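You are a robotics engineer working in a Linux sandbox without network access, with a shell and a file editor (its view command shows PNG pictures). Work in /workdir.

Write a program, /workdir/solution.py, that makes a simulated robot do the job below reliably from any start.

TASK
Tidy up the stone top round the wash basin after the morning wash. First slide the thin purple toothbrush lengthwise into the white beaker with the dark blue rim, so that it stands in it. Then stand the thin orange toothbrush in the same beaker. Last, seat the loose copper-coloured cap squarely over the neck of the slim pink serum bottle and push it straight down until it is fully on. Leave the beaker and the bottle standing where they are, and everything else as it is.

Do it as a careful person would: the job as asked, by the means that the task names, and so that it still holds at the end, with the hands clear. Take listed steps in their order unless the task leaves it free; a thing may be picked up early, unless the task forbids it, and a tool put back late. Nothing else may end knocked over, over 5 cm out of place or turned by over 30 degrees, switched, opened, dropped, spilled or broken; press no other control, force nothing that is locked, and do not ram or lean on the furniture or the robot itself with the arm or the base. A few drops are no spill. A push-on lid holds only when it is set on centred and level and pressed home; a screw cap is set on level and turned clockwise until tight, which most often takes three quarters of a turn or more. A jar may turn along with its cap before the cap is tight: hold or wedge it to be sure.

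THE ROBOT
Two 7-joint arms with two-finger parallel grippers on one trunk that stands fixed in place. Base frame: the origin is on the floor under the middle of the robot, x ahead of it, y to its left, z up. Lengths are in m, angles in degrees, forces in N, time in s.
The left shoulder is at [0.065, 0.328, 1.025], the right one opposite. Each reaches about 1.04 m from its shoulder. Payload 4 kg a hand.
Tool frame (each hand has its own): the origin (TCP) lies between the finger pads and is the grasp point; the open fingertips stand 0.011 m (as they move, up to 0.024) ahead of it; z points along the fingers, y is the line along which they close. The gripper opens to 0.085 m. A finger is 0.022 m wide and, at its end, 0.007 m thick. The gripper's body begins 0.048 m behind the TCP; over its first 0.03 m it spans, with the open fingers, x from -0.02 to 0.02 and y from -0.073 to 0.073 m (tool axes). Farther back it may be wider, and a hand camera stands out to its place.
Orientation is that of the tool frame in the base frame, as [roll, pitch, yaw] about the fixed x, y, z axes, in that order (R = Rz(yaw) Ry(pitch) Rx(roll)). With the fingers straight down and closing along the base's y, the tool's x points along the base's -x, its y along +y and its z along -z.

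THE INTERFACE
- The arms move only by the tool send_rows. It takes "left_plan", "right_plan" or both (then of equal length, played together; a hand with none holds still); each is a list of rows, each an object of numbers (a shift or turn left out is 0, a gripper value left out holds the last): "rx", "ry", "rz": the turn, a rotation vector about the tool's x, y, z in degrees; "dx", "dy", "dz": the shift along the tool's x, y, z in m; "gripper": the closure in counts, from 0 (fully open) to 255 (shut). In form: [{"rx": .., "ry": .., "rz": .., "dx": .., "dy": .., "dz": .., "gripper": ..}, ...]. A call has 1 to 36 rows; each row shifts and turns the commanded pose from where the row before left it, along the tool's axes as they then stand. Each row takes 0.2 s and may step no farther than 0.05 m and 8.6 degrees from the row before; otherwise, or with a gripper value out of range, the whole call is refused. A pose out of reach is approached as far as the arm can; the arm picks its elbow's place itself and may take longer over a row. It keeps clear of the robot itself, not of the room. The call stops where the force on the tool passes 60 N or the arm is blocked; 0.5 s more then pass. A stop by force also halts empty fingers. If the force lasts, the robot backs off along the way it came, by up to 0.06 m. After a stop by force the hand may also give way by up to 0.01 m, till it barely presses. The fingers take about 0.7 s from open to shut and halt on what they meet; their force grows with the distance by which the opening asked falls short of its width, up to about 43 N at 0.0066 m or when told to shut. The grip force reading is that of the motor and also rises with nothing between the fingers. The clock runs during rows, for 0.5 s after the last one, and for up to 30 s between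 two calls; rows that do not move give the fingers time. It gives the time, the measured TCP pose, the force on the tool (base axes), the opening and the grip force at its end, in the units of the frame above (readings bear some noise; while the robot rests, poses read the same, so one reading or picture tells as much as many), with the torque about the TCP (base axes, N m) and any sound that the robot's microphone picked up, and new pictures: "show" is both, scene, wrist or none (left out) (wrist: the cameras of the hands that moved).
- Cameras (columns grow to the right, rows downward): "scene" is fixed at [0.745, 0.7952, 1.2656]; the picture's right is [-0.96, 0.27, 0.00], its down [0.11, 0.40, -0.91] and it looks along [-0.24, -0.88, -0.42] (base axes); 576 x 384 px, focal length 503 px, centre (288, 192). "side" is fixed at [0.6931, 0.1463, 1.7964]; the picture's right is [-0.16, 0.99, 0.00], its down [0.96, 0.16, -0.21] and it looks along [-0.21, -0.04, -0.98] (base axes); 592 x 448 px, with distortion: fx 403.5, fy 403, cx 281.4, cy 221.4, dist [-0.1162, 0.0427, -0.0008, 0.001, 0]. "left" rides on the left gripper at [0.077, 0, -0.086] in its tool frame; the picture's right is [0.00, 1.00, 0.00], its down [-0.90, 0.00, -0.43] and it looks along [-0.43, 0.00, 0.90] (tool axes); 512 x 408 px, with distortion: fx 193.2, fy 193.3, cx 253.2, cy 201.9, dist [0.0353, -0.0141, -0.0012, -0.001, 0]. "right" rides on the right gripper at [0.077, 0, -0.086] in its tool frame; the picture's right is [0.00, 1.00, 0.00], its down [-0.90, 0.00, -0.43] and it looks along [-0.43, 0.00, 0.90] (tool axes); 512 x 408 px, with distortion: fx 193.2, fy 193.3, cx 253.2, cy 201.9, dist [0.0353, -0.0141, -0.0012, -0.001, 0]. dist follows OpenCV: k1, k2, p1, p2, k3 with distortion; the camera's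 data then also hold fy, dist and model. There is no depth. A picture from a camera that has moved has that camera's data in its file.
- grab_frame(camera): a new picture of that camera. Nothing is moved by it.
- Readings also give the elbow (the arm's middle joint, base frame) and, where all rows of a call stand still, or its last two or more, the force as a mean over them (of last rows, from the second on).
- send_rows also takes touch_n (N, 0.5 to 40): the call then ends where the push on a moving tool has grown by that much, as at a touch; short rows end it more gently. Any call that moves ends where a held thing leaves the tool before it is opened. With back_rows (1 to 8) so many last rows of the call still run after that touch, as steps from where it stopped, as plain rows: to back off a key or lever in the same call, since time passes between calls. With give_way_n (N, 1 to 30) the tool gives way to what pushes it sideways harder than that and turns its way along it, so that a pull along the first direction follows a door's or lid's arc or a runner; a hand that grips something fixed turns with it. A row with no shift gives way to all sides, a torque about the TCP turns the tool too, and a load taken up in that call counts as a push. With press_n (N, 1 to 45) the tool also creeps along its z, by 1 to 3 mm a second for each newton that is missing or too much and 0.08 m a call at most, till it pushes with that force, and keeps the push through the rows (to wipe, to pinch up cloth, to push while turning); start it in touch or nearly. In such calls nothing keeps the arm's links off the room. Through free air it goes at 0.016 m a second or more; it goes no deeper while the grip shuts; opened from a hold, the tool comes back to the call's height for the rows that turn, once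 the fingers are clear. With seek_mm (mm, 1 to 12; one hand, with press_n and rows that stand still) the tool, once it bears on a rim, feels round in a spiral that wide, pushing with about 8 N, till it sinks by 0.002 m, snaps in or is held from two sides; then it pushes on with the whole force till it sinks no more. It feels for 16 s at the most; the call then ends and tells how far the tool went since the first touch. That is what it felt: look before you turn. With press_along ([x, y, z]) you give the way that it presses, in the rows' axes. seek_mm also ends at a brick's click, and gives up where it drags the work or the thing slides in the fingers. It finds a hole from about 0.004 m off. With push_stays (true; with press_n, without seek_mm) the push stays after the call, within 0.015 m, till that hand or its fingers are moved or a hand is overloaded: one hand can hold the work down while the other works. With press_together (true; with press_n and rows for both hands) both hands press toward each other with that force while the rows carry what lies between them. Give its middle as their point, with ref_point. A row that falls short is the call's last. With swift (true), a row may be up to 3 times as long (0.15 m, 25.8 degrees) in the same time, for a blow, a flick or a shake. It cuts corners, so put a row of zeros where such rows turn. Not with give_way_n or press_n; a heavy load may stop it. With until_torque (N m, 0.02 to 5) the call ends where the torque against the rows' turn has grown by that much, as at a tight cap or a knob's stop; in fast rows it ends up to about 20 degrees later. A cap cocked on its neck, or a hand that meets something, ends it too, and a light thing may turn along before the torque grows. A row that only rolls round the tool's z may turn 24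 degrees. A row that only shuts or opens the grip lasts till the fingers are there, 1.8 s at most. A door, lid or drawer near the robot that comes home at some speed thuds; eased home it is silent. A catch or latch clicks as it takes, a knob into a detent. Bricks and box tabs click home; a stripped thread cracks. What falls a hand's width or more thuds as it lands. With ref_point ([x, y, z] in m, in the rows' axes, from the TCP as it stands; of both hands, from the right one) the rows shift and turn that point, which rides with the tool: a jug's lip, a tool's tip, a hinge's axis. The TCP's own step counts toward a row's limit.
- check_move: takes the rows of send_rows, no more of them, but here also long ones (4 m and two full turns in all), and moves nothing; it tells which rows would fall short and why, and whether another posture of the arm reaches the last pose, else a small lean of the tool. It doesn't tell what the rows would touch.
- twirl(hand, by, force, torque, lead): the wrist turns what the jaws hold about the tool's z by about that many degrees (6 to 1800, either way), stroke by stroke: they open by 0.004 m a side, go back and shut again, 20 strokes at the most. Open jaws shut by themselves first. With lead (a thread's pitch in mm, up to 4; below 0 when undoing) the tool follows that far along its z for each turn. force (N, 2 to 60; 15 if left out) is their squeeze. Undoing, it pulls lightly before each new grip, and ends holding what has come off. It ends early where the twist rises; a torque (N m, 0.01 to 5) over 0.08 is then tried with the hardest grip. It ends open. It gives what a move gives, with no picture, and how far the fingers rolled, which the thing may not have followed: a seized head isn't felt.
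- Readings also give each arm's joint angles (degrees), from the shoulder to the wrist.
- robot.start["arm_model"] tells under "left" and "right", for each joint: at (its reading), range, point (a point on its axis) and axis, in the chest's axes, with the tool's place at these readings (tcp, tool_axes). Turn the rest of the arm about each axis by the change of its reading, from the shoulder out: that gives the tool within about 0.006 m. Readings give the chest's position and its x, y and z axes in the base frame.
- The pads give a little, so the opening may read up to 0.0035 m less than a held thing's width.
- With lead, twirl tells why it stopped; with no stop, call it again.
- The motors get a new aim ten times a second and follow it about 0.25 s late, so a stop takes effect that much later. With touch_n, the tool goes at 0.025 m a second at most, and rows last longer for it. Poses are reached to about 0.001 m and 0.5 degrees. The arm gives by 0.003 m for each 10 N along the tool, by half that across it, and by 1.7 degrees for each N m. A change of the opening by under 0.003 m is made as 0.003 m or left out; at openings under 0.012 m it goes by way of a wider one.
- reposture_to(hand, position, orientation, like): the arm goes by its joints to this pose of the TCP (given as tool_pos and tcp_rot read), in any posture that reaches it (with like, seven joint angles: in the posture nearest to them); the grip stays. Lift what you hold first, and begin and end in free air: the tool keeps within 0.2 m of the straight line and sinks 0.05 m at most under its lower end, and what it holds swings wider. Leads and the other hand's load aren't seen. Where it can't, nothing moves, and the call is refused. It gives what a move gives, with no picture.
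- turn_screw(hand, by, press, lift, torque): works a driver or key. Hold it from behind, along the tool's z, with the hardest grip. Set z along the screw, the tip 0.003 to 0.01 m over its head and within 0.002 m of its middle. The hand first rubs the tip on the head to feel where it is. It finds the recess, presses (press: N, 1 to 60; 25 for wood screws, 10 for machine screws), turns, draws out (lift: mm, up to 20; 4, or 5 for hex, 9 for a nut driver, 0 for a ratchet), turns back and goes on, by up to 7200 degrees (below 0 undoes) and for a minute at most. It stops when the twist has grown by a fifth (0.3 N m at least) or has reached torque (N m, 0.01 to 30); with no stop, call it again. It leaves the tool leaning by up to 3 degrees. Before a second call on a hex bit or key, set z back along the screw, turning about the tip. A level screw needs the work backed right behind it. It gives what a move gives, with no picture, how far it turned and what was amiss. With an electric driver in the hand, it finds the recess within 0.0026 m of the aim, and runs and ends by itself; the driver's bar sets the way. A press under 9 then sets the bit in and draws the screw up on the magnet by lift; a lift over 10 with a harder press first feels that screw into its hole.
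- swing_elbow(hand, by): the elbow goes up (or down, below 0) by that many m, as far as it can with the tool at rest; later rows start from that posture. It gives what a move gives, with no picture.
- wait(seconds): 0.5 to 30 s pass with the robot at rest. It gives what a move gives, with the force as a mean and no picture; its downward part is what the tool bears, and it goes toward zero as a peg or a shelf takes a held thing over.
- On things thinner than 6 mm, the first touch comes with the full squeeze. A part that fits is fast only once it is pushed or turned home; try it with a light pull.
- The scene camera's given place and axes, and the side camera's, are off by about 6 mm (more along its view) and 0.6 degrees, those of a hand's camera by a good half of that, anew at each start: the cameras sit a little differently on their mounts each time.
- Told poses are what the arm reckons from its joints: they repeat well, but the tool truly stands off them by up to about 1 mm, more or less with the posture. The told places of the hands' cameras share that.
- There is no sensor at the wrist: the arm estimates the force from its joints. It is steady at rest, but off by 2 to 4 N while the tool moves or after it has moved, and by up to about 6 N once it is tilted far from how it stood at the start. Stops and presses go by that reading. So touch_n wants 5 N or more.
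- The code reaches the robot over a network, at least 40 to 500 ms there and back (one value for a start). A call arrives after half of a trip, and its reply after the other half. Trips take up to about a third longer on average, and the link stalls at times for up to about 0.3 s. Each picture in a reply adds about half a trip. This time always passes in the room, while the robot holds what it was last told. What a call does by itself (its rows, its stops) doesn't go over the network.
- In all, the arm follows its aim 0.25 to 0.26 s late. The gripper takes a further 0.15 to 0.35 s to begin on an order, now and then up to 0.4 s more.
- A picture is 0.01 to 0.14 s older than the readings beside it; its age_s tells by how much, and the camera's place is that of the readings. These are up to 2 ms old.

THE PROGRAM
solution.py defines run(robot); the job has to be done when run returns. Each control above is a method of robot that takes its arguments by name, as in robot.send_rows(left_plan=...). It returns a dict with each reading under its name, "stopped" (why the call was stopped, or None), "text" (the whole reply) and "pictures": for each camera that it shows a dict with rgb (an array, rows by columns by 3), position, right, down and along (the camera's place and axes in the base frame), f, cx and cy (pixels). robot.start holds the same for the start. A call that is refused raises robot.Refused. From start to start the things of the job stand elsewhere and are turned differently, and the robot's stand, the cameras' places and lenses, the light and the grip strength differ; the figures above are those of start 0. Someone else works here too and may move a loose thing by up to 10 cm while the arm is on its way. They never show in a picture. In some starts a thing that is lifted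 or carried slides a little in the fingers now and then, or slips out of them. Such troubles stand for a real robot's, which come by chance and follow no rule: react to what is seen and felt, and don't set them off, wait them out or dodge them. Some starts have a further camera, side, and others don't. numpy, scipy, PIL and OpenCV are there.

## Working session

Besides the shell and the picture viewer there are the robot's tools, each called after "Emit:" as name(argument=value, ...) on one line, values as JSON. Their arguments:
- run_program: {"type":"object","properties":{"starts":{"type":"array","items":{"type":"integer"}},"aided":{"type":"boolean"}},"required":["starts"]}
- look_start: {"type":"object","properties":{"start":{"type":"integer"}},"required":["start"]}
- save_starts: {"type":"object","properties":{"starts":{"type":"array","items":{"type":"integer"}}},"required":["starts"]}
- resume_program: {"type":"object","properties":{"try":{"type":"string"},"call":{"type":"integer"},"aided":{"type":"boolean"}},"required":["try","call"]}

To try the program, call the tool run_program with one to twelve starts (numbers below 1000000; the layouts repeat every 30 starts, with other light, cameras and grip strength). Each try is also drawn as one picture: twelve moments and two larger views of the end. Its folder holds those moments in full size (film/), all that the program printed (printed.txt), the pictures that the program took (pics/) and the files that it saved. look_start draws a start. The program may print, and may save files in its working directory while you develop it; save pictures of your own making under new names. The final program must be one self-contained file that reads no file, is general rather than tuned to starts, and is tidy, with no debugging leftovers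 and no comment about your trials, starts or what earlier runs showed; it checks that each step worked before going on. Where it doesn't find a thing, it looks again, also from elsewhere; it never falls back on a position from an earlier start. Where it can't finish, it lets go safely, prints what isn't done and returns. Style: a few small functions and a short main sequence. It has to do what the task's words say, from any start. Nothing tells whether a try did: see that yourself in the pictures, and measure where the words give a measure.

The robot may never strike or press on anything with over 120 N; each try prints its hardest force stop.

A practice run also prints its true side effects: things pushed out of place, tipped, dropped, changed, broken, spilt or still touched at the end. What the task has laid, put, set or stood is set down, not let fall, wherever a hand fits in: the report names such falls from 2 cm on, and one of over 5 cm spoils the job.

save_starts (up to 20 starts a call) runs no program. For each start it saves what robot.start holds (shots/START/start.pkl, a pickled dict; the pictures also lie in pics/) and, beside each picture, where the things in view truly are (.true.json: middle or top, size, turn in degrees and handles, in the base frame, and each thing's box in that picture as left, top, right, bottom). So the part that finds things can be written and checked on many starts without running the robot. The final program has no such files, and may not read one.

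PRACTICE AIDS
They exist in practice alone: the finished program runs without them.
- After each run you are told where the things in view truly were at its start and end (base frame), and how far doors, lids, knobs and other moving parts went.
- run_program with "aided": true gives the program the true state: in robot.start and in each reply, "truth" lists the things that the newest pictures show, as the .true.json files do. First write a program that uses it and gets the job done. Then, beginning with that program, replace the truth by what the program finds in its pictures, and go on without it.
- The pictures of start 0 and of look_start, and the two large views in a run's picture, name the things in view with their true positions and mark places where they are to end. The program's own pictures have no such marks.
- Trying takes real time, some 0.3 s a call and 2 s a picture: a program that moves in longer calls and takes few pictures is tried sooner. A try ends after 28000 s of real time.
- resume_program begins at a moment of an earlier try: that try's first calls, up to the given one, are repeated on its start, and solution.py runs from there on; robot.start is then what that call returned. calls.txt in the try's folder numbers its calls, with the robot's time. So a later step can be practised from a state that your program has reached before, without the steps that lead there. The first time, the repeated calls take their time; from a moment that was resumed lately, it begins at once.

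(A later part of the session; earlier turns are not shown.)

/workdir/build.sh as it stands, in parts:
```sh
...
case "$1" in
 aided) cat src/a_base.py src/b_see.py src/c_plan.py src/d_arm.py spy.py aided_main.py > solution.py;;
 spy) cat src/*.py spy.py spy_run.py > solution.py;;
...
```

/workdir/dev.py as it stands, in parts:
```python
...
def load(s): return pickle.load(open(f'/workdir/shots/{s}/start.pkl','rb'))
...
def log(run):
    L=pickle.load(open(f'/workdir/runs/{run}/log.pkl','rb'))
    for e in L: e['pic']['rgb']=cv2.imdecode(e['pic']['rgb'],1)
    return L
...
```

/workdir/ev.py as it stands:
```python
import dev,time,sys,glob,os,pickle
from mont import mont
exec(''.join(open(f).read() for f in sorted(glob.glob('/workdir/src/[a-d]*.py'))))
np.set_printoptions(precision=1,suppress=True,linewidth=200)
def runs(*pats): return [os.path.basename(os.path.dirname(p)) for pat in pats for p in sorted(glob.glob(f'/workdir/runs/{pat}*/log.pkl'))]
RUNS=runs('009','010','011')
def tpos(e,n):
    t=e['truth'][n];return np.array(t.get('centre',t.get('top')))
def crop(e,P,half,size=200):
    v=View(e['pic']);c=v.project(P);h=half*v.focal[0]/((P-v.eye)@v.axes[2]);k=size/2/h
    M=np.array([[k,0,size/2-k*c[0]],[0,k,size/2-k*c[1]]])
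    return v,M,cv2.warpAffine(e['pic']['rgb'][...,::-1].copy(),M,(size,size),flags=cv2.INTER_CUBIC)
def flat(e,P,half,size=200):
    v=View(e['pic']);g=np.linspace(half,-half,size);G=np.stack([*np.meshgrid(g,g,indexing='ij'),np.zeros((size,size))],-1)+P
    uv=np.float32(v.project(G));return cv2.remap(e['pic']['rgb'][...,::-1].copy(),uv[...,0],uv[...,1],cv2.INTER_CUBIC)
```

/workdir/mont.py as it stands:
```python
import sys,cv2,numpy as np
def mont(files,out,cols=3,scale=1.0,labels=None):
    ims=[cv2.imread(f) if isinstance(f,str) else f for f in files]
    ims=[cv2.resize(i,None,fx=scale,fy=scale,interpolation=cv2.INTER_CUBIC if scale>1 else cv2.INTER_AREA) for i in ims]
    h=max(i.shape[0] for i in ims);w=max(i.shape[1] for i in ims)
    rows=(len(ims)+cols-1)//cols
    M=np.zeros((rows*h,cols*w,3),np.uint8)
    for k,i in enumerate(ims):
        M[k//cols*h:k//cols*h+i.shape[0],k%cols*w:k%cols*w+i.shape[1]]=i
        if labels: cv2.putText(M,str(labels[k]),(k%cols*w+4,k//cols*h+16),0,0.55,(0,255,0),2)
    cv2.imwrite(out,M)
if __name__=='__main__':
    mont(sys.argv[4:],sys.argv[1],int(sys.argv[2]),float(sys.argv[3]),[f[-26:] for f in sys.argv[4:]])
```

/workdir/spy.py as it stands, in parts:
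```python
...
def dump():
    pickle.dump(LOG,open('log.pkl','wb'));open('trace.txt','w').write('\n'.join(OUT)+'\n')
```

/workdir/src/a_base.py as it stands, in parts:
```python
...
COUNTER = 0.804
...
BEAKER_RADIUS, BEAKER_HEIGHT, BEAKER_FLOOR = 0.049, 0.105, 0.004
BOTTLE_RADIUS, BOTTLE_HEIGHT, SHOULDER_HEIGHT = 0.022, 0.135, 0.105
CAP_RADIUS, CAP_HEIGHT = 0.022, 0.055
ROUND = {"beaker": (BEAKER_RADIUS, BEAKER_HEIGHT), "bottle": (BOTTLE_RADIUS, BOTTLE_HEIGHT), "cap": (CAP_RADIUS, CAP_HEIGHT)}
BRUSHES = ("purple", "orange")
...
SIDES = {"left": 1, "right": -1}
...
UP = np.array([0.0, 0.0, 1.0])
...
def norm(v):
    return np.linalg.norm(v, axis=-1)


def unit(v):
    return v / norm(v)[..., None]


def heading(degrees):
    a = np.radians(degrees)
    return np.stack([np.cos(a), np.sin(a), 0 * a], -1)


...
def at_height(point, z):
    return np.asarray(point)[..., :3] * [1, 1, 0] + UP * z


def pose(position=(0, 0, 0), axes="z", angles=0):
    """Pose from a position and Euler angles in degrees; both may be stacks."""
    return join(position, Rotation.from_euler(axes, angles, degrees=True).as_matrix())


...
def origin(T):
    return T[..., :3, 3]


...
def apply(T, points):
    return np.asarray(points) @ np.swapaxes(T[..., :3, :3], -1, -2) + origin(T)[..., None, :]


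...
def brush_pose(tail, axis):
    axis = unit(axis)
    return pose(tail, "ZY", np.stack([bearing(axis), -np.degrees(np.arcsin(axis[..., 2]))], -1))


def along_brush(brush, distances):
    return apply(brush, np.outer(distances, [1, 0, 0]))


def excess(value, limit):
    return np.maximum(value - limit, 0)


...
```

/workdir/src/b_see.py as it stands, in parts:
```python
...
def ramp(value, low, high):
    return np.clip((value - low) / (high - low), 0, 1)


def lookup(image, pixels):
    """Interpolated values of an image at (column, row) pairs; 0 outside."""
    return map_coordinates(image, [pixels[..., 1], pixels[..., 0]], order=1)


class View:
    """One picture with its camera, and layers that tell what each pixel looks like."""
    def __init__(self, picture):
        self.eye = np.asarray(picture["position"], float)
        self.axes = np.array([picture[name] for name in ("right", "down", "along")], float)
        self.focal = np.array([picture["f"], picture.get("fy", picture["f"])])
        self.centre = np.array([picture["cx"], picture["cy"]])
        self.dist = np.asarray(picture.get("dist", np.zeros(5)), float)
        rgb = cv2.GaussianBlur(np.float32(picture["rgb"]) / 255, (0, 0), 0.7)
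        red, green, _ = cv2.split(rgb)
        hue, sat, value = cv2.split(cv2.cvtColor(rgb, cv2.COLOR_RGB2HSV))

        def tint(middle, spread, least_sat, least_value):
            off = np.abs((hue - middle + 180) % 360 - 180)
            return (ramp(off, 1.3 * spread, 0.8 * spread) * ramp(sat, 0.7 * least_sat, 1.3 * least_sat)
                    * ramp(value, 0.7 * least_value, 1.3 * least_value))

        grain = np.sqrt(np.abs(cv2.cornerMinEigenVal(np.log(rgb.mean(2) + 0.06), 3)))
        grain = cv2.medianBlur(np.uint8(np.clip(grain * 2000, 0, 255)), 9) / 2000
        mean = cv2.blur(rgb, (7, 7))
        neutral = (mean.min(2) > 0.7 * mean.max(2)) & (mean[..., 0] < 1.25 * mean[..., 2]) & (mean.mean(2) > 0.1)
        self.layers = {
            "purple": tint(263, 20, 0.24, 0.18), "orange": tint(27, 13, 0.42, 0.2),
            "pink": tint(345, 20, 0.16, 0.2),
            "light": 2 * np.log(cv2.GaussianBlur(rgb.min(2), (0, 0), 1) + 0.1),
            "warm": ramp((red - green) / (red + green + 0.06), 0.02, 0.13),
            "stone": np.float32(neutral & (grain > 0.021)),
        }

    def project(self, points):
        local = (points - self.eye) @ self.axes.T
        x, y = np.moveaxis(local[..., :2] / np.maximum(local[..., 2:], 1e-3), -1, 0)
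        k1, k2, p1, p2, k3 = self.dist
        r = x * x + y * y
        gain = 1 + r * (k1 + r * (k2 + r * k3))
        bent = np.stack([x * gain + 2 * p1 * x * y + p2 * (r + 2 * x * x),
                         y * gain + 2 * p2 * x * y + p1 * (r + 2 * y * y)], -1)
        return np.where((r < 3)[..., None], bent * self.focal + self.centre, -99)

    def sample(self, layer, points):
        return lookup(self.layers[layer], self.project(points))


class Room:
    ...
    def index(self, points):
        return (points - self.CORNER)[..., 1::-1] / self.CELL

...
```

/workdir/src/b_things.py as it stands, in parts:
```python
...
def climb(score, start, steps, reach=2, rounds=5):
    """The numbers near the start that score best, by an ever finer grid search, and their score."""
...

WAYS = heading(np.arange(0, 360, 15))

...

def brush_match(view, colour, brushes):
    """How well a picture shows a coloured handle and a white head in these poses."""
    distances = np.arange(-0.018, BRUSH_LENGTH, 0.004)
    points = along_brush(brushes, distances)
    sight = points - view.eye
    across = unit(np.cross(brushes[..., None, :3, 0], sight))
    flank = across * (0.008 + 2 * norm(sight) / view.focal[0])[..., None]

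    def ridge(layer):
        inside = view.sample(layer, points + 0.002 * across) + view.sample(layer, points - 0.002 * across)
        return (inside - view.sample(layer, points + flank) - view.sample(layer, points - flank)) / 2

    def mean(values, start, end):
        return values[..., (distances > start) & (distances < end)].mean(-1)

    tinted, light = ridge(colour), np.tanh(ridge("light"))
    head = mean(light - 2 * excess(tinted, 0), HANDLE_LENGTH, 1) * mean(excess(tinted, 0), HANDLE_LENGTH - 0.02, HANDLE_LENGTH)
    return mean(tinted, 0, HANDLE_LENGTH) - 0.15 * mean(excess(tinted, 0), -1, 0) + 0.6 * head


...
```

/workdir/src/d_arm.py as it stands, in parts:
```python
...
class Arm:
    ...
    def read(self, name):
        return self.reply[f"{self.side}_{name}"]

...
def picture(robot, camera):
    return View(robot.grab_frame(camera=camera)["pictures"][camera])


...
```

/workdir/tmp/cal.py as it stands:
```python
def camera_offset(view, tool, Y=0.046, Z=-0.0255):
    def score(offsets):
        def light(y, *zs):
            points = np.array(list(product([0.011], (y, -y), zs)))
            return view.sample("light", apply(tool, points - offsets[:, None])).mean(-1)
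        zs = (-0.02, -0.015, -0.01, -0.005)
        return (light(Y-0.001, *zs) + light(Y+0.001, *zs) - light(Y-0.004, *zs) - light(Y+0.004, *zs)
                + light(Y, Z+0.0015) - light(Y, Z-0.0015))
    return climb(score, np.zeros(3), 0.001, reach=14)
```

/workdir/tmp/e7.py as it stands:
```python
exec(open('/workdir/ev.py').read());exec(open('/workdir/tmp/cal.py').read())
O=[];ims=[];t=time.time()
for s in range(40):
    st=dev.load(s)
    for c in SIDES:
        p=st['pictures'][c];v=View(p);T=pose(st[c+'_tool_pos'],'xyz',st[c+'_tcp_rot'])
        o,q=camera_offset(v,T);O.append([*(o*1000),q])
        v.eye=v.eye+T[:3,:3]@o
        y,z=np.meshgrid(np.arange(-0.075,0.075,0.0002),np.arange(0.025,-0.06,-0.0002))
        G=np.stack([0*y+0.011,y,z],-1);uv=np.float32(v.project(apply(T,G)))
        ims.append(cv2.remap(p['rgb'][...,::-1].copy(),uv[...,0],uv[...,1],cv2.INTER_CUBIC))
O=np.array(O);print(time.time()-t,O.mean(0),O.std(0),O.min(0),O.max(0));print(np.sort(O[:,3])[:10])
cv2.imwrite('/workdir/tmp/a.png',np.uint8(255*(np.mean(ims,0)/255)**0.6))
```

```bash
cd /workdir && mkdir -p tmp/src_v2 && cp src/*.py tmp/src_v2/ && cp spy*.py tmp/src_v2/ && python3 - <<'E'
p='src/b_see.py';s=open(p).read()
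a=s.index('        rgb = cv2.GaussianBlur(np.float32(picture');b=s.index('    def project(self')
s=s[:a]+'''        rgb = cv2.GaussianBlur(np.float32(picture["rgb"]) / 255, (0, 0), 0.7)
        grain = np.sqrt(np.abs(cv2.cornerMinEigenVal(np.log(rgb.mean(2) + 0.06), 3)))
        grain = cv2.medianBlur(np.uint8(np.clip(grain * 2000, 0, 255)), 9) / 2000
        mean = cv2.blur(rgb, (7, 7))
        stone = (grain > 0.021) & (mean.min(2) > 0.7 * mean.max(2)) & (mean[..., 0] < 1.25 * mean[..., 2]) & (mean.mean(2) > 0.1)
        if stone.mean() > 0.03:  # the grey stone sets white balance and brightness
            rgb *= 0.35 / np.median(mean[stone], 0)
        red, green, _ = cv2.split(rgb)
        hue, sat, value = cv2.split(cv2.cvtColor(rgb, cv2.COLOR_RGB2HSV))

        def tint(middle, spread, least_sat, least_value):
            off = np.abs((hue - middle + 180) % 360 - 180)
            return (ramp(off, 1.3 * spread, 0.8 * spread) * ramp(sat, 0.7 * least_sat, 1.3 * least_sat)
                    * ramp(value, 0.7 * least_value, 1.3 * least_value))

        self.rgb = rgb
        self.layers = {
            "purple": tint(263, 20, 0.24, 0.18), "orange": tint(27, 13, 0.42, 0.2),
            "pink": tint(355, 14, 0.15, 0.2),
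            "light": 2 * np.log(cv2.GaussianBlur(rgb.min(2), (0, 0), 1) + 0.1),
            "warm": ramp((red - green) / (red + green + 0.06), 0.03, 0.13),
            "stone": np.float32(stone),
        }

'''+s[b:]
open(p,'w').write(s)
E
cat >> ev.py <<'E'
if 'camera_offset' not in globals(): exec(open('/workdir/tmp/cal.py').read())
def tool(e,c=None):
    c=c or e['cam'];return pose(e['read'][c+'_tool_pos'],'xyz',e['read'][c+'_tcp_rot'])
def views(r,keep,**k):
    L=dev.log(r);off={}
    for e in L:
        if e['tag']=='start' and e['cam'] in SIDES:
            o=camera_offset(View(e['pic']),tool(e),**k);off[e['cam']]=o[0] if isinstance(o,tuple) else o
    out=[]
    for e in L:
        if keep(e):
            v=View(e['pic'])
            if e['cam'] in SIDES: v.eye=v.eye+tool(e)[:3,:3]@off[e['cam']]
            e['run']=r;out.append((e,v))
    return out
def tbrush(e,c):
    t=e['truth'][c];lo,hi=t['foot_top_z'];p=np.arcsin(np.clip((hi-lo-0.012)/0.177,0,1)) if hi-lo>0.03 else 0
    ax=heading(t['yaw'])*np.cos(p)+UP*np.sin(p);return brush_pose(np.array(t['centre'])-0.09*ax,ax)
E
cat > tmp/e8.py <<'E'
exec(open('/workdir/ev.py').read())
import colorsys
R={}
def col(v,P):
    uv=v.project(P);ok=(uv>2).all(-1)&(uv[:,0]<v.rgb.shape[1]-2)&(uv[:,1]<v.rgb.shape[0]-2)
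    if ok.mean()<1: return
    c=np.median(np.stack([lookup(v.rgb[...,k],uv) for k in range(3)],-1),0);h=colorsys.rgb_to_hsv(*c);return [h[0]*360,h[1],h[2]]
for r in RUNS:
    for e,v in views(r,lambda e:e['cam'] in SIDES and e['t']<260 and e['tag'].startswith(('survey','look_again','inspect')),Y=0.0452,Z=-0.024):
        k=e['tag'][:4]
        for c in BRUSHES:
            t=e['truth'][c]
            if t['centre'][2]<0.82 and t['centre'][2]>0.8 and (k=='surv' or e['tag'].endswith(c)): R.setdefault((c,k),[]).append(col(v,along_brush(tbrush(e,c),np.linspace(0.02,0.09,8))))
            if k=='insp' and 0.88<t['centre'][2]<0.895 and t['t']==e['t']: R.setdefault((c,'in'),[]).append(col(v,along_brush(tbrush(e,c),np.linspace(0.02,0.09,8))))
        if k=='surv' and 'cap' in e['truth']: R.setdefault(('cap',k),[]).append(col(v,tpos(e,'cap')+0.0275*UP+0.012*WAYS))
        if k=='surv': R.setdefault(('beaker',k),[]).append(col(v,tpos(e,'beaker')+0.1*UP+0.012*WAYS))
np.set_printoptions(precision=2)
for k,x in R.items():
    x=np.array([i for i in x if i]);print(k,len(x),np.percentile(x,[3,15,50,85,97],0).T.round(2).tolist())
E
python3 tmp/e8.py
```

```text
('purple', 'surv') 65 [[34.97, 269.53, 271.82, 273.17, 275.13], [0.13, 0.31, 0.34, 0.37, 0.38], [0.22, 0.64, 0.72, 0.79, 0.83]]
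('orange', 'surv') 108 [[17.99, 23.31, 27.16, 28.32, 30.03], [0.09, 0.38, 0.63, 0.67, 0.69], [0.29, 0.43, 0.89, 1.02, 1.12]]
('cap', 'surv') 124 [[18.34, 19.48, 22.63, 24.46, 25.45], [0.44, 0.47, 0.58, 0.63, 0.63], [0.53, 0.58, 0.64, 0.72, 0.79]]
('beaker', 'surv') 104 [[11.16, 34.32, 38.13, 279.42, 315.03], [0.06, 0.09, 0.12, 0.13, 0.14], [0.62, 0.7, 0.81, 0.87, 0.89]]
('purple', 'look') 66 [[241.84, 269.71, 272.41, 275.55, 281.55], [0.09, 0.3, 0.4, 0.44, 0.46], [0.13, 0.69, 0.86, 0.96, 1.03]]
('purple', 'in') 78 [[28.54, 263.76, 267.37, 287.7, 328.9], [0.06, 0.2, 0.42, 0.48, 0.58], [0.29, 0.41, 0.46, 0.68, 0.99]]
('orange', 'look') 77 [[20.59, 22.86, 27.09, 31.13, 33.07], [0.49, 0.61, 0.71, 0.77, 0.82], [0.28, 0.75, 1.09, 1.29, 1.49]]
('orange', 'in') 23 [[18.21, 20.64, 21.68, 24.43, 25.77], [0.44, 0.56, 0.72, 0.77, 0.79], [0.42, 0.5, 0.61, 0.64, 0.73]]
```

```bash
cd /workdir && sed -i 's/"purple": tint(263, 20, 0.24, 0.18), "orange": tint(27, 13, 0.42, 0.2),/"purple": tint(272, 18, 0.22, 0.2), "orange": tint(27, 12, 0.42, 0.25),/' src/b_see.py && cat > tmp/mk.py <<'E'
exec(open('/workdir/ev.py').read())
# cache calibrated views as light-weight dicts
D=[]
for r in RUNS:
    last=None;n=0
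    for e,v in views(r,lambda e:e['t']<300 and (e['tag']=='start' or e['tag'].startswith(('survey','look_again:cap','inspect','sight','fit_cap'))),Y=0.0452,Z=-0.024):
        if e['tag'].startswith('survey'):
            n+=1
            if n>7: continue
        pic=dict(e['pic'],position=v.eye,rgb=cv2.imencode('.png',e['pic']['rgb'])[1]);D.append(dict(e,pic=pic))
pickle.dump(D,open('/workdir/tmp/D.pkl','wb'));print(len(D))
E
python3 tmp/mk.py; cat >> ev.py <<'E'
def data(keep):
    out=[]
    for e in pickle.load(open('/workdir/tmp/D.pkl','rb')):
        if keep(e): e['pic']['rgb']=cv2.imdecode(e['pic']['rgb'],1);out.append((e,View(e['pic'])))
    return out
def inview(v,P,m=8):
    uv=v.project(P);return bool(((uv>m)&(uv<np.array(v.rgb.shape[1::-1])-m)).all())
E
cat > tmp/e9.py <<'E'
exec(open('/workdir/ev.py').read())
# mean light profile of the beaker wall, near (outside) and far (inside), and of the neck
D=data(lambda e:e['tag'].startswith('survey') and e['cam'] in SIDES)
zs=np.arange(0.004,-0.03,-0.002);np.set_printoptions(precision=1)
for nm,rad,sg in(('outer',0.047,1),('inner',0.043,-1)):
    P=[]
    for e,v in D:
        top=at_height(tpos(e,'beaker'),COUNTER+BEAKER_HEIGHT)
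        if not inview(v,top+0.06*WAYS): continue
        u=unit(at_height(v.eye-top,0))*sg
        P.append(v.sample('light',top+rad*u+np.outer(zs,UP)))
    print(nm,len(P),dict(zip((zs*1000).round().tolist(),np.median(P,0).round(1).tolist())))
D=data(lambda e:e['tag'].startswith('inspect'))
rs=np.arange(0.034,0.056,0.001);P=[]
for e,v in D:
    top=at_height(tpos(e,'beaker'),COUNTER+BEAKER_HEIGHT)
    if norm((v.eye-top)[:2])<0.03: P.append(np.median(v.sample('light',top+rs[:,None,None]*WAYS),1))
print('over',len(P),dict(zip((rs*1000).round().tolist(),np.median(P,0).round(1).tolist())))
D=data(lambda e:e['tag'].startswith('sight'))
rs=np.arange(0.004,0.028,0.001)
for l in('light','pink'):
  P=[np.median(v.sample(l,at_height(tpos(e,'bottle'),COUNTER+BOTTLE_HEIGHT)+rs[:,None,None]*WAYS),1) for e,v in D]
  print('neck',l,len(P),dict(zip((rs*1000).round().tolist(),np.median(P,0).round(1).tolist())))
E
python3 tmp/e9.py
```

```text
399
outer 56 {4.0: -0.800000011920929, 2.0: -0.6000000238418579, 0.0: -0.5, -2.0: -0.5, -4.0: -0.699999988079071, -6.0: -0.8999999761581421, -8.0: -1.2000000476837158, -10.0: -1.399999976158142, -12.0: -1.399999976158142, -14.0: -1.100000023841858, -16.0: -0.8999999761581421, -18.0: -0.800000011920929, -20.0: -0.699999988079071, -22.0: -0.699999988079071, -24.0: -0.6000000238418579, -26.0: -0.6000000238418579, -28.0: -0.6000000238418579}
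inner 56 {4.0: -1.2000000476837158, 2.0: -0.699999988079071, 0.0: -0.4000000059604645, -2.0: -0.30000001192092896, -4.0: -0.4000000059604645, -6.0: -0.699999988079071, -8.0: -0.800000011920929, -10.0: -0.800000011920929, -12.0: -0.6000000238418579, -14.0: -0.4000000059604645, -16.0: -0.30000001192092896, -18.0: -0.30000001192092896, -20.0: -0.30000001192092896, -22.0: -0.30000001192092896, -24.0: -0.30000001192092896, -26.0: -0.30000001192092896, -28.0: -0.30000001192092896}
over 34 {34.0: -0.8999999761581421, 35.0: -0.8999999761581421, 36.0: -0.800000011920929, 37.0: -0.800000011920929, 38.0: -0.8999999761581421, 39.0: -0.8999999761581421, 40.0: -1.0, 41.0: -0.8999999761581421, 42.0: -0.800000011920929, 43.0: -0.6000000238418579, 44.0: -0.6000000238418579, 45.0: -0.5, 46.0: -0.699999988079071, 47.0: -0.800000011920929, 48.0: -1.100000023841858, 49.0: -1.399999976158142, 50.0: -1.5, 51.0: -1.600000023841858, 52.0: -1.600000023841858, 53.0: -1.600000023841858, 54.0: -1.600000023841858, 55.0: -1.600000023841858}
neck light 23 {4.0: -2.9000000953674316, 5.0: -2.799999952316284, 6.0: -2.700000047683716, 7.0: -2.0999999046325684, 8.0: -1.5, 9.0: -1.100000023841858, 10.0: -1.0, 11.0: -0.8999999761581421, 12.0: -0.8999999761581421, 13.0: -0.8999999761581421, 14.0: -0.8999999761581421, 15.0: -1.0, 16.0: -1.0, 17.0: -1.100000023841858, 18.0: -1.2000000476837158, 19.0: -1.5, 20.0: -1.7000000476837158, 21.0: -1.7000000476837158, 22.0: -1.7000000476837158, 23.0: -1.7000000476837158, 24.0: -1.7000000476837158, 25.0: -1.7999999523162842, 26.0: -1.7999999523162842, 27.0: -1.7999999523162842}
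neck pink 23 {4.0: 0.0, 5.0: 0.10000000149011612, 6.0: 0.699999988079071, 7.0: 1.0, 8.0: 1.0, 9.0: 1.0, 10.0: 1.0, 11.0: 1.0, 12.0: 1.0, 13.0: 1.0, 14.0: 1.0, 15.0: 1.0, 16.0: 1.0, 17.0: 1.0, 18.0: 0.6000000238418579, 19.0: 0.0, 20.0: 0.0, 21.0: 0.0, 22.0: 0.0, 23.0: 0.0, 24.0: 0.0, 25.0: 0.0, 26.0: 0.0, 27.0: 0.0}
```

```bash
cd /workdir && python3 - <<'E'
p='src/b_things.py';s=open(p).read()
a=s.index('WAYS = heading');b=s.index('def brush_match')
s=s[:a]+'''def camera_offset(view, tool):
    """How far a hand's camera sits off its told place, by the light strips along the open fingers."""
    def score(offsets):
        def light(aside, *ahead):
            points = np.array(list(product([0.011], (0.0452 + aside, -0.0452 - aside), ahead)))
            return view.sample("light", apply(tool, points - offsets[:, None])).mean(-1)

        inside, outside = (light(-y, -0.019, -0.012, -0.005) + light(y, -0.019, -0.012, -0.005) for y in (0.001, 0.004))
        return inside - outside + light(0, -0.0225) - light(0, -0.0255)

    offset, quality = climb(score, np.zeros(3), 0.001, reach=14)
    return offset * (quality > 3)


WAYS = heading(np.arange(0, 360, 15))


def ring(view, layer, centres, radius):
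    return view.sample(layer, centres[:, None] + radius * WAYS)


def outline(view, layer, tops, radius, depth, margin):
    """How sharply a layer ends at the outline of an upright round thing with its top at these places."""
    top = tops[:, None] + radius * WAYS
    foot = view.eye + (top - depth * UP - view.eye) * (view.eye[2] - top[..., 2:]) / (view.eye[2] - top[..., 2:] + depth)
    edge = np.where(((top - foot) * WAYS).sum(-1, keepdims=True) > 0, top, foot)
    return np.tanh(view.sample(layer, edge - margin * WAYS) - view.sample(layer, edge + margin * WAYS)).mean(-1)


def beaker_match(view, feet, margin):
    """A white lip, a dark band just under it, and a white wall under that."""
    tops = feet + BEAKER_HEIGHT * UP
    outer = ((view.eye - tops) @ WAYS.T > BEAKER_RADIUS)[..., None]
    lip = ring(view, "light", tops, 0.045)
    band = ring(view, "light", tops - 0.01 * UP, np.where(outer, 0.047, 0.0425))
    wall = ring(view, "light", tops - 0.026 * UP, np.where(outer, 0.045, 0.04))
    return np.tanh(2 * (np.minimum(lip, wall) - band)).mean(-1) + 0.5 * outline(view, "light", tops, BEAKER_RADIUS, 0.08, margin)


def bottle_match(view, feet, margin):
    """A pink body, and on top a pink ring round a dark hole."""
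    shoulders, tops = feet + SHOULDER_HEIGHT * UP, feet + BOTTLE_HEIGHT * UP
    hole = np.tanh(ring(view, "light", tops, 0.0095) - ring(view, "light", tops, 0.0055)) * ring(view, "pink", tops, 0.0095)
    return 0.6 * outline(view, "pink", shoulders, BOTTLE_RADIUS, SHOULDER_HEIGHT, margin) + 0.6 * hole.mean(-1)


def cap_match(view, feet, margin):
    """A copper disc, black where it mirrors the hand."""
    tops = feet + CAP_HEIGHT * UP
    return outline(view, "copper", tops, CAP_RADIUS, 0, margin)


MATCHES = {"beaker": beaker_match, "bottle": bottle_match, "cap": cap_match}


def find_round(name, views, places):
    """The pose of a round thing that stands at one of these places, and how well the views agree with it."""
    def fit(view, spot):
        return climb(lambda xy: MATCHES[name](view, np.c_[xy, np.full(len(xy), spot[2])], 0.0025), spot[:2], 0.003, reach=4)

    rough, candidates = sum(excess(MATCHES[name](view, places, 0.008), 0) for view in views), []
    for _ in range(6):
        spot = places[rough.argmax()]
        rough[norm(places - spot) < 0.02] = 0
        fits = sorted((fit(view, spot) for view in views), key=lambda found: -found[1])[:2]
        candidates.append((pose([*fits[0][0], spot[2]]), np.mean([quality for _, quality in fits])))
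    return max(candidates, key=lambda found: found[1])


'''+s[b:]
open(p,'w').write(s)
p='src/b_see.py';s=open(p).read()
s=s.replace('''            "warm": ramp((red - green) / (red + green + 0.06), 0.03, 0.13),
''','''            "copper": np.maximum(tint(22, 14, 0.28, 0.05), ramp(rgb[..., 2], 0.1, 0.05)),
''').replace("        red, green, _ = cv2.split(rgb)\n","")
open(p,'w').write(s)
E
cat > tmp/e10.py <<'E'
exec(open('/workdir/ev.py').read())
name=sys.argv[1]
H={'beaker':BEAKER_HEIGHT,'bottle':BOTTLE_HEIGHT,'cap':CAP_HEIGHT}[name]
close={'beaker':'inspect','bottle':'sight','cap':'look_again:cap'}[name]
D=data(lambda e:name in e['truth'] and (e['tag'].startswith(close) or (e['tag'].startswith('survey') and e['t']<30) or (e['tag']=='start' and e['cam'] not in SIDES)))
g=np.mgrid[-0.3:0.3:0.008,-0.3:0.3:0.008].reshape(2,-1).T;R={}
for e,v in D:
    f=at_height(tpos(e,name),COUNTER)
    if not inview(v,f+H*UP+ROUND[name][0]*WAYS): continue
    P=f+np.c_[g,0*g[:,0]]+[0.003,0.002,0];d=norm(P-f)
    k=e['cam'] if e['cam'] not in SIDES else e['tag'][:4]
    if k=='look': k+=str(int(tool(e)[2,3]<0.88))
    rad=0.3 if k in('surv','scene','side') else 0.14
    T,q=find_round(name,[v],P[d<rad]);_,qt=find_round(name,[v],P[d<0.012]);_,qf=find_round(name,[v],P[(d>0.04)&(d<rad)])
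    err=(origin(T)-f)*1000
    if e['cam'] in SIDES:
        a=unit(np.cross(UP,tool(e)[:3,1]));err=np.array([err@a,err@np.cross(UP,a)])
    R.setdefault(k,[]).append([qt,qf,norm(err),err[0],err[1]])
    if norm(err)>(25 if k in('scene','side') else 5) and k not in('scene','side','look1'): print(e['run'],k,e['t'],err,round(q,2),round(qt,2),round(qf,2))
for k,x in R.items():
    x=np.array(x);ok=x[:,2]<25;pc=lambda a,p:np.percentile(a,p).round(2).tolist()
    print(k,len(x),'wrong',(~ok).sum(),'true',pc(x[:,0],[0,10,50]),'false',pc(x[:,1],[50,90,100]),'err',x[ok,3:].mean(0),x[ok,3:].std(0))
E
for n in beaker bottle; do python3 tmp/e10.py $n > tmp/$n.txt & done; wait; python3 tmp/e10.py cap > tmp/cap.txt; tail -n 20 tmp/beaker.txt tmp/bottle.txt tmp/cap.txt
```

```text
==> tmp/beaker.txt <==
010_start8 insp 147.6 [-71.4 -52.6] 0.15 0.36 0.15
010_start9 surv 14.2 [-4.1 -5. ] 0.82 0.82 0.08
010_start9 insp 132.1 [-41.  -68.1] 0.14 0.54 0.14
011_start16 insp 84.8 [26.6 16.2] 0.06 0.42 0.06
011_start16 insp 178.7 [-19.5 -49.7] 0.05 0.33 0.05
011_start17 insp 228.9 [ 98.8 -56.9] 0.05 0.4 0.05
011_start18 surv 15.6 [ 4.6 -4.1] 0.74 0.74 0.09
011_start18 insp 122.4 [ 38.  -88.3] 0.13 0.41 0.13
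011_start20 insp 94.3 [ 99.5 -24. ] 0.14 0.73 0.14
011_start21 insp 96.4 [-47.8 -68.3] 0.07 0.61 0.07
011_start21 insp 155.7 [71.1 23. ] 0.02 0.65 0.02
011_start21 insp 193.3 [ 56.8 -61.8] 0.09 0.54 0.09
011_start24 insp 60.8 [ 68.1 -18.5] 0.12 0.86 0.12
011_start24 insp 98.2 [ 57.1 -47.7] 0.15 0.75 0.15
011_start24 insp 152.5 [78.   9.8] 0.16 0.78 0.16
011_start24 insp 156.0 [-61.1 -61.5] 0.14 0.32 0.14
scene 27 wrong 4 true [-0.19, -0.0, 0.7] false [0.21, 0.27, 0.67] err [-1.   1.5] [10.  10.6]
side 27 wrong 5 true [0.02, 0.13, 0.23] false [0.11, 0.15, 0.19] err [ 0.  -0.4] [4.8 6.2]
surv 36 wrong 0 true [0.53, 0.61, 0.74] false [0.17, 0.21, 0.27] err [-1.6 -2.6] [3.8 3.2]
insp 102 wrong 31 true [0.21, 0.41, 0.61] false [0.14, 0.19, 0.23] err [ 0.3 -0.1] [1.5 1.5]

==> tmp/bottle.txt <==
009_start1 surv 22.8 [-5.7 -0.8] 0.71 0.71 0.31
010_start10 surv 22.5 [-5.3 -5.8] 0.71 0.71 0.34
010_start11 surv 15.3 [-1.2 -6.5] 0.69 0.69 0.3
010_start13 surv 21.8 [-7.4 -5. ] 0.59 0.59 0.35
010_start14 surv 17.0 [ 0.6 -6.2] 0.54 0.54 0.29
010_start8 surv 20.9 [-5.9 -4.2] 0.53 0.53 0.38
010_start9 surv 14.2 [-1.4 -5.3] 0.53 0.53 0.34
011_start16 sigh 195.9 [-1.7 -5. ] 1.01 1.01 0.17
011_start18 surv 15.6 [ 4.7 -3.9] 0.5 0.5 0.39
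011_start25 surv 16.1 [ 2.4 -6.5] 0.6 0.6 0.32
011_start26 surv 18.4 [ 0.1 -6.3] 0.6 0.6 0.46
scene 27 wrong 19 true [0.02, 0.1, 0.21] false [0.3, 0.35, 0.62] err [1.5 8.7] [ 7.8 10.5]
side 27 wrong 0 true [0.52, 0.74, 0.82] false [0.31, 0.33, 0.43] err [ 1.  -1.8] [4.5 6.7]
surv 42 wrong 0 true [0.37, 0.51, 0.67] false [0.36, 0.42, 0.47] err [ 0.1 -1.6] [2.6 2.6]
sigh 23 wrong 0 true [0.85, 1.01, 1.02] false [0.41, 0.44, 0.47] err [-1.1 -0. ] [1.1 1.5]

==> tmp/cap.txt <==
010_start10 surv 22.5 [-3.2 -7.1] 0.55 0.55 0.27
010_start11 surv 15.3 [ 0.5 -7.4] 0.52 0.52 0.34
010_start12 surv 18.6 [-3.5 -4.5] 0.53 0.53 0.18
010_start13 surv 21.8 [-4.8 -3.1] 0.6 0.6 0.23
010_start4 surv 15.2 [ 1.4 -6.3] 0.45 0.45 0.3
010_start6 surv 15.1 [ -0.  -10.3] 0.54 0.54 0.28
010_start8 surv 16.5 [-5.5 -9.3] 0.51 0.51 0.32
010_start8 surv 20.9 [-5.4 -2.5] 0.56 0.56 0.23
010_start9 surv 14.2 [ -3.7 -17.7] 0.27 0.27 0.23
011_start15 surv 14.8 [ 3.2 -4.9] 0.52 0.52 0.28
011_start21 surv 16.1 [  0.1 -14.9] 0.31 0.31 0.27
011_start23 surv 19.9 [ 1.5 -7.4] 0.52 0.52 0.31
011_start25 surv 19.8 [ 2.3 -4.5] 0.59 0.59 0.21
scene 23 wrong 8 true [0.18, 0.29, 0.38] false [0.33, 0.37, 0.52] err [-1.8  1.8] [ 6.3 13.2]
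side 23 wrong 0 true [0.25, 0.57, 0.69] false [0.37, 0.42, 0.44] err [ 1.7 -1.3] [4.5 7.3]
surv 40 wrong 0 true [0.27, 0.5, 0.55] false [0.25, 0.32, 0.36] err [ 0.3 -3.6] [2.4 4. ]
look0 23 wrong 0 true [0.69, 0.7, 0.75] false [0.3, 0.38, 0.42] err [ 1.9 -0.1] [1.5 1.6]
look1 23 wrong 0 true [0.45, 0.63, 0.67] false [0.36, 0.43, 0.55] err [ 3.  -0.5] [1.1 1.5]
```

```bash
cd /workdir && cat > tmp/e11.py <<'E'
exec(open('/workdir/ev.py').read());exec(open('/workdir/tmp/cal.py').read())
R=[];V=[]
for r in RUNS:
    L=dev.log(r);S=[i for i,e in enumerate(L) if e['tag'].startswith('sight')]
    if not S: continue
    s=L[S[0]];C=[e for e in L[:S[0]] if e['tag']=='look_again:cap'][-2:];st=[e for e in L if e['tag']=='start' and e['cam']==s['cam']][0]
    V.append((r,st,View(st['pic']),[(e,View(e['pic'])) for e in C+[s]]))
for Y,Z in[(0.0452,-0.024),(0.0452,-0.023),(0.0456,-0.024),(0.0448,-0.024)]:
  R=[]
  for r,st,sv,W in V:
    o=camera_offset(sv,tool(st),Y,Z)[0];row=[]
    for (e,v),n in zip(W,('cap','cap','bottle')):
        v.eye=e['pic']['position']+tool(e)[:3,:3]@o
        f=at_height(tpos(e,n),COUNTER);T,q=find_round(n,[v],f[None]);a=unit(np.cross(UP,tool(e)[:3,1]));A=np.array([a,np.cross(UP,a)])
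        row+=list(A@(origin(T)-f)*1000)
    held=A@(tpos(e,'cap')-origin(tool(e)))*1000
    g=W[1][0];grasp=A@(tpos(g,'cap')-origin(tool(g)))*1000
    a=unit(np.cross(UP,tool(g)[:3,1]));g0=(tpos(g,'cap')-origin(tool(g)))@a*1000
    R.append(row+[row[4]-row[0]+held[0]-g0,row[5]+held[1],held[0]-g0])
    if Y==0.0452 and Z==-0.024: print(r,np.array(R[-1]),o*1000)
  R=np.array(R);print(Y,Z,'hover,grasp,neck,aim,slide');print(R.mean(0),R.std(0))
E
python3 tmp/e11.py
```

```text
009_start0 [ 1.1  2.4  4.5  1.4 -1.1  2.1 -3.1  1.7 -0.8] [-3.3 -1.2  8.9]
009_start1 [-0.8  1.2  1.7  0.1 -2.6  0.6 -1.9  1.   0. ] [0.6 0.1 1.2]
010_start10 [ 0.   0.6  2.3 -0.6 -2.2 -0.4 -1.7 -0.7  0.5] [-1.8  1.3  6.1]
010_start11 [ 1.7 -0.   2.7 -0.6 -0.8 -0.5 -2.8 -0.  -0.3] [-3.   0.8  8. ]
010_start12 [-0.1 -0.2  1.6 -0.4 -2.  -0.1 -2.4 -0.3 -0.5] [-2.6  1.1  3.1]
010_start13 [ 0.7  0.6  1.4  0.6 -2.7  0.5 -8.4  0.8 -4.9] [-0.6 -0.4  3.6]
010_start14 [ 3.1 -2.3  2.8 -0.4  0.4 -0.1 -3.1  0.5 -0.3] [-3.2  1.5  8.2]
010_start2 [ 0.9  0.7  2.3 -0.4 -2.5 -0.1 -3.1 -0.2  0.3] [-1.5 -0.2  3.3]
010_start4 [ 4.  -0.4  2.9 -0.5  0.7  0.1 -5.1 -0.4 -1.9] [-5.8  0.1  3.6]
010_start5 [ 0.5  1.2  1.7 -0.1 -2.8  0.8 -2.8  0.7  0.5] [-1.6 -1.4  1.1]
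010_start6 [ 3.6 -0.4  4.8 -1.3 -0.4  0.1 -3.4 -1.   0.6] [-3.3  0.2  2.1]
010_start8 [ 2.1  1.1  1.7  0.9 -2.1  1.3 -3.8  1.3  0.3] [-2.5  1.8  9.3]
010_start9 [-0.1  2.   2.   1.5 -1.1  1.1 -1.2  0.9 -0.2] [-3.1 -0.9  0. ]
011_start15 [ 1.9  1.5  3.5  0.7  0.   1.  -2.7  0.9 -0.8] [-0.4 -1.   5.4]
011_start16 [ 2.3  6.9  5.6  0.3 -3.   6.  -4.7  5.4  0.6] [-0.9 -4.1 -1.4]
011_start17 [ 3.2  1.7  4.4  1.2 -0.4  1.5 -4.2  1.  -0.6] [-0.8  0.2  6.1]
011_start18 [ 4.5 -0.2  4.7 -0.2  0.5  0.2 -3.9  0.9  0.1] [-2.2  1.1 -1.5]
011_start19 [ 3.  -0.5  4.2 -0.1 -0.8  0.4 -3.9 -0.1 -0.1] [ 1.7 -2.6 -1.1]
011_start20 [ 2.7 -0.6  2.3 -1.7  0.8  0.7 -5.8  0.8 -3.9] [-4.2 -2.3  8.9]
011_start21 [-0.2 -0.1  1.8 -1.1 -2.  -0.1 -0.7 -0.5  1. ] [-2.8  1.8  7.9]
011_start23 [ 3.9 -1.8  4.2 -1.3 -0.4 -1.1 -3.9 -0.9  0.4] [1.5 0.4 2.3]
011_start25 [ 1.6 -0.3  4.3 -0.6 -1.1 -0.8 -2.1 -0.8  0.6] [-3.2  0.2  5.4]
011_start26 [ 2.8 -3.1  3.7 -2.4 -1.  -2.9 -3.9 -2.9 -0. ] [-2.6  0.   7.8]
0.0452 -0.024 hover,grasp,neck,aim,slide
[ 1.8  0.4  3.1 -0.2 -1.2  0.4 -3.4  0.4 -0.4] [1.5 1.9 1.2 1.  1.2 1.5 1.6 1.5 1.4]
0.0452 -0.023 hover,grasp,neck,aim,slide
[ 2.5  0.3  4.  -0.3 -0.9  0.5 -3.8  0.4 -0.4] [1.5 1.9 1.1 1.  1.2 1.5 1.6 1.5 1.4]
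0.0456 -0.024 hover,grasp,neck,aim,slide
[ 2.   0.6  3.  -0.2 -0.7  0.4 -3.2  0.4 -0.4] [1.5 1.8 1.3 1.  1.2 1.5 1.7 1.5 1.4]
0.0448 -0.024 hover,grasp,neck,aim,slide
[ 1.7  0.1  3.1 -0.2 -1.4  0.3 -3.6  0.2 -0.4] [1.4 1.4 1.1 1.  1.1 1.  1.6 1.  1.4]
```

```bash
cd /workdir && cat > tmp/cal.py <<'E'
def camera_offset(view, tool, Y=0.0468, Z=-0.025):
    edges = [(Y + s * 0.0027, z, s, 0) for s in (-1, 1) for z in (-0.019, -0.012, -0.005)] + [(Y, Z, 0, -1)] * 2
    y, z, dy, dz = np.array(edges + [(-y, z, -dy, dz) for y, z, dy, dz in edges]).T
    points, outward = np.c_[0 * y + 0.011, y, z], 0.0014 * np.c_[0 * y, dy, dz]
    def score(offsets):
        inside, outside = (view.sample("light", apply(tool, points + s * outward - offsets[:, None])) for s in (-1, 1))
        return np.tanh(inside - outside).mean(-1)
    return climb(score, np.zeros(3), 0.001, reach=15)
E
python3 tmp/e7.py; sed -i 's/for Y,Z in\[.*/for Y,Z,dep in[(0.0468,-0.025,0),(0.0468,-0.025,0.02),(0.0468,-0.025,0.055),(0.0468,-0.026,0.02),(0.046,-0.025,0.02)]:\n  MATCHES["cap"]=lambda view,feet,margin:outline(view,"copper",feet+CAP_HEIGHT*UP,CAP_RADIUS,dep,margin)/; s/if Y==0.0452 and Z==-0.024: print(r,np.array(R\[-1\]),o\*1000)/if dep==0 and abs(R[-1][-1])>1: print(r,np.array(R[-1]),(tpos(e,"cap")-origin(tool(e)))[2]*1000-(tpos(g,"cap")-origin(tool(g)))[2]*1000,e["truth"]["cap"]["tilt"])/' tmp/e11.py; python3 tmp/e11.py
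```

```text
14.889180183410645 [0.  0.5 1.6 0.9] [2.7 2.  4.4 0. ] [ -7.8  -4.1 -11.2   0.9] [ 7.   7.9 12.4  1. ]
[0.9 0.9 0.9 0.9 0.9 0.9 0.9 0.9 0.9 0.9]
010_start13 [ 0.7  0.2  0.   0.  -1.4  0.5 -7.1  0.9 -4.9] 2.000000000000112 0
010_start4 [ 4.2 -0.6  2.5 -0.6  1.9  0.1 -4.2 -0.4 -1.9] 0.8000000000000238 1
011_start20 [ 2.2 -0.   1.2 -1.   2.   0.5 -4.1  0.6 -3.9] 0.20000000000008988 2
0.0468 -0.025 hover,grasp,neck,aim,slide
[ 2.   0.4  2.5 -0.3  0.4  0.3 -2.   0.2 -0.4] [1.5 1.4 1.7 1.1 1.1 1.1 1.7 1.1 1.4]
0.0468 -0.025 hover,grasp,neck,aim,slide
[ 1.1  0.2  1.1 -0.3  0.4  0.3 -1.   0.2 -0.4] [1.5 1.4 1.3 0.9 1.1 1.1 1.9 1.1 1.4]
0.0468 -0.025 hover,grasp,neck,aim,slide
[ 1.   0.4  1.8 -0.1  0.4  0.3 -1.   0.2 -0.4] [1.6 1.2 1.6 1.  1.1 1.1 2.  1.1 1.4]
0.0468 -0.026 hover,grasp,neck,aim,slide
[ 0.4  0.4  0.3 -0.2  0.3  0.2 -0.6  0.2 -0.4] [1.4 1.3 1.4 1.  1.  1.1 1.9 1.1 1.4]
0.046 -0.025 hover,grasp,neck,aim,slide
[ 0.7  0.3  1.2 -0.1 -0.4  0.3 -1.5  0.2 -0.4] [1.5 1.3 1.2 1.  1.1 1.1 1.8 1.1 1.4]
```

```bash
cd /workdir && cat > tmp/e6.py <<'E'
exec(open('/workdir/ev.py').read());exec(open('/workdir/tmp/cal.py').read())
ims=[];lab=[]
for r in ['011_start16','011_start26']:
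    L=dev.log(r);s=[e for e in L if e['tag'].startswith('sight')][0];e=[e for e in L if e['tag']=='start' and e['cam']==s['cam']][0]
    v=View(e['pic']);T=tool(e);o,q=camera_offset(v,T);print(r,s['cam'],o*1000,q)
    for x in (e,s):
        v=View(x['pic']);T=tool(x);v.eye=v.eye+T[:3,:3]@o;print((np.linalg.inv(T)@[*x['pic']['position'],1])*1000,x['pic']['age_s'])
        y,z=np.meshgrid(np.arange(-0.075,0.075,0.00025),np.arange(0.025,-0.06,-0.00025))
        uv=np.float32(v.project(apply(T,np.stack([0*y+0.011,y,z],-1))))
        im=np.uint8(255*(cv2.remap(x['pic']['rgb'][...,::-1].copy(),uv[...,0],uv[...,1],cv2.INTER_CUBIC)/255)**0.6);cv2.line(im,(300,0),(300,400),(0,255,0));ims.append(im);lab.append(r)
mont(ims,'/workdir/tmp/a.png',2,1,lab)
E
python3 tmp/e6.py
```

```text
011_start16 left [  7.   -0.2 -11.2] 0.91394424
[  74.     0.6  -80.4 1000. ] 0.038
[  74.1   -0.5  -80.2 1000. ] 0.031
011_start26 left [-0.3 -0.1  4.9] 0.92238367
[  76.6   -0.3  -85.7 1000. ] 0.037
[  77.2    0.7  -85.4 1000. ] 0.024
```

View /workdir/tmp/a.png

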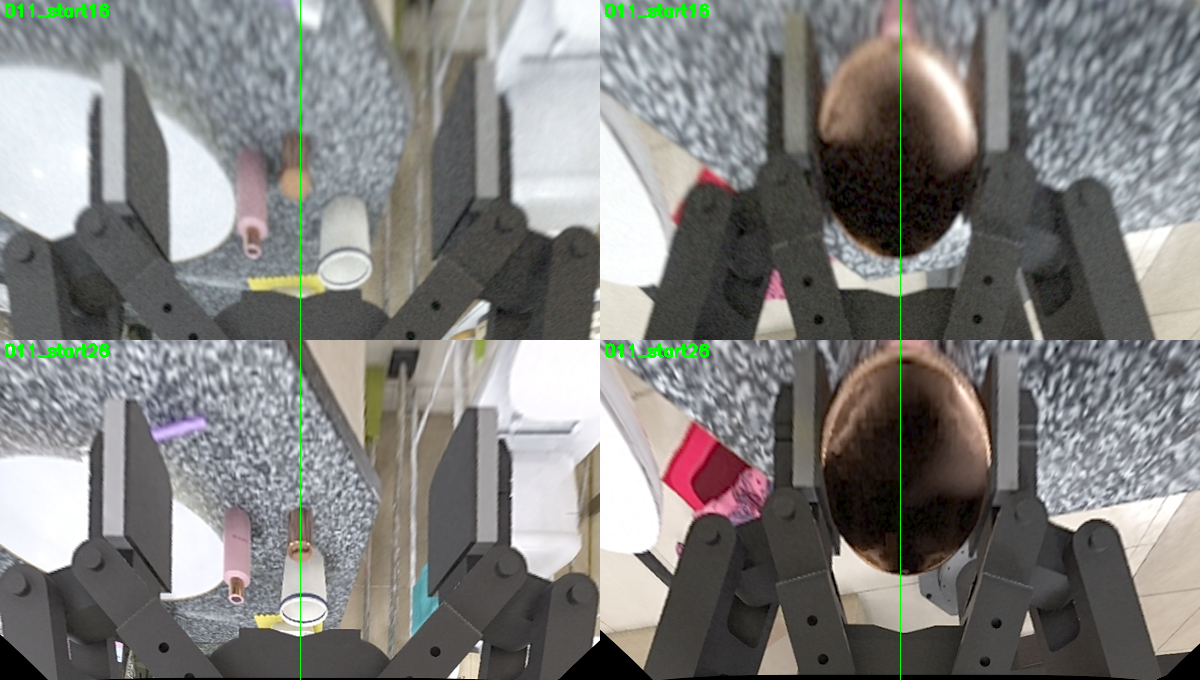

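```bash
cd /workdir && python3 - <<'E'
s=open('tmp/e11.py').read()
import re
s=re.sub(r'for Y,Z,dep in.*','for Y,Z,dep,rigid in[(0.0468,-0.026,0.02,0),(0.0468,-0.026,0.02,1),(0.0468,-0.026,0.02,2),(0.0472,-0.026,0.02,2)]:',s)
s=s.replace("        v.eye=e['pic']['position']+tool(e)[:3,:3]@o\n","""        v.eye=e['pic']['position']+tool(e)[:3,:3]@o
        if rigid: M=tool(e)@np.linalg.inv(tool(st));v.eye=apply(M,[sv.eye])[0]+tool(e)[:3,:3]@o
        if rigid==2: v.axes=sv.axes@M[:3,:3].T
""")
open('tmp/e11.py','w').write(s)
E
python3 tmp/e11.py
```

```text
0.0468 -0.026 hover,grasp,neck,aim,slide
[ 0.4  0.4  0.3 -0.2  0.3  0.2 -0.6  0.2 -0.4] [1.4 1.3 1.4 1.  1.  1.1 1.9 1.1 1.4]
0.0468 -0.026 hover,grasp,neck,aim,slide
[ 0.5  0.5  0.3 -0.1  0.2  0.3 -0.7  0.2 -0.4] [0.9 1.2 0.9 0.8 0.5 0.8 1.8 0.7 1.4]
0.0468 -0.026 hover,grasp,neck,aim,slide
[ 0.5  0.3  0.3  0.   0.2  0.2 -0.7  0.1 -0.4] [0.9 1.2 0.9 0.9 0.5 0.9 1.8 0.7 1.4]
0.0472 -0.026 hover,grasp,neck,aim,slide
[ 0.7  0.2  0.4 -0.   0.6  0.2 -0.5  0.1 -0.4] [1.  1.2 1.1 0.9 0.5 0.9 1.8 0.8 1.4]
```

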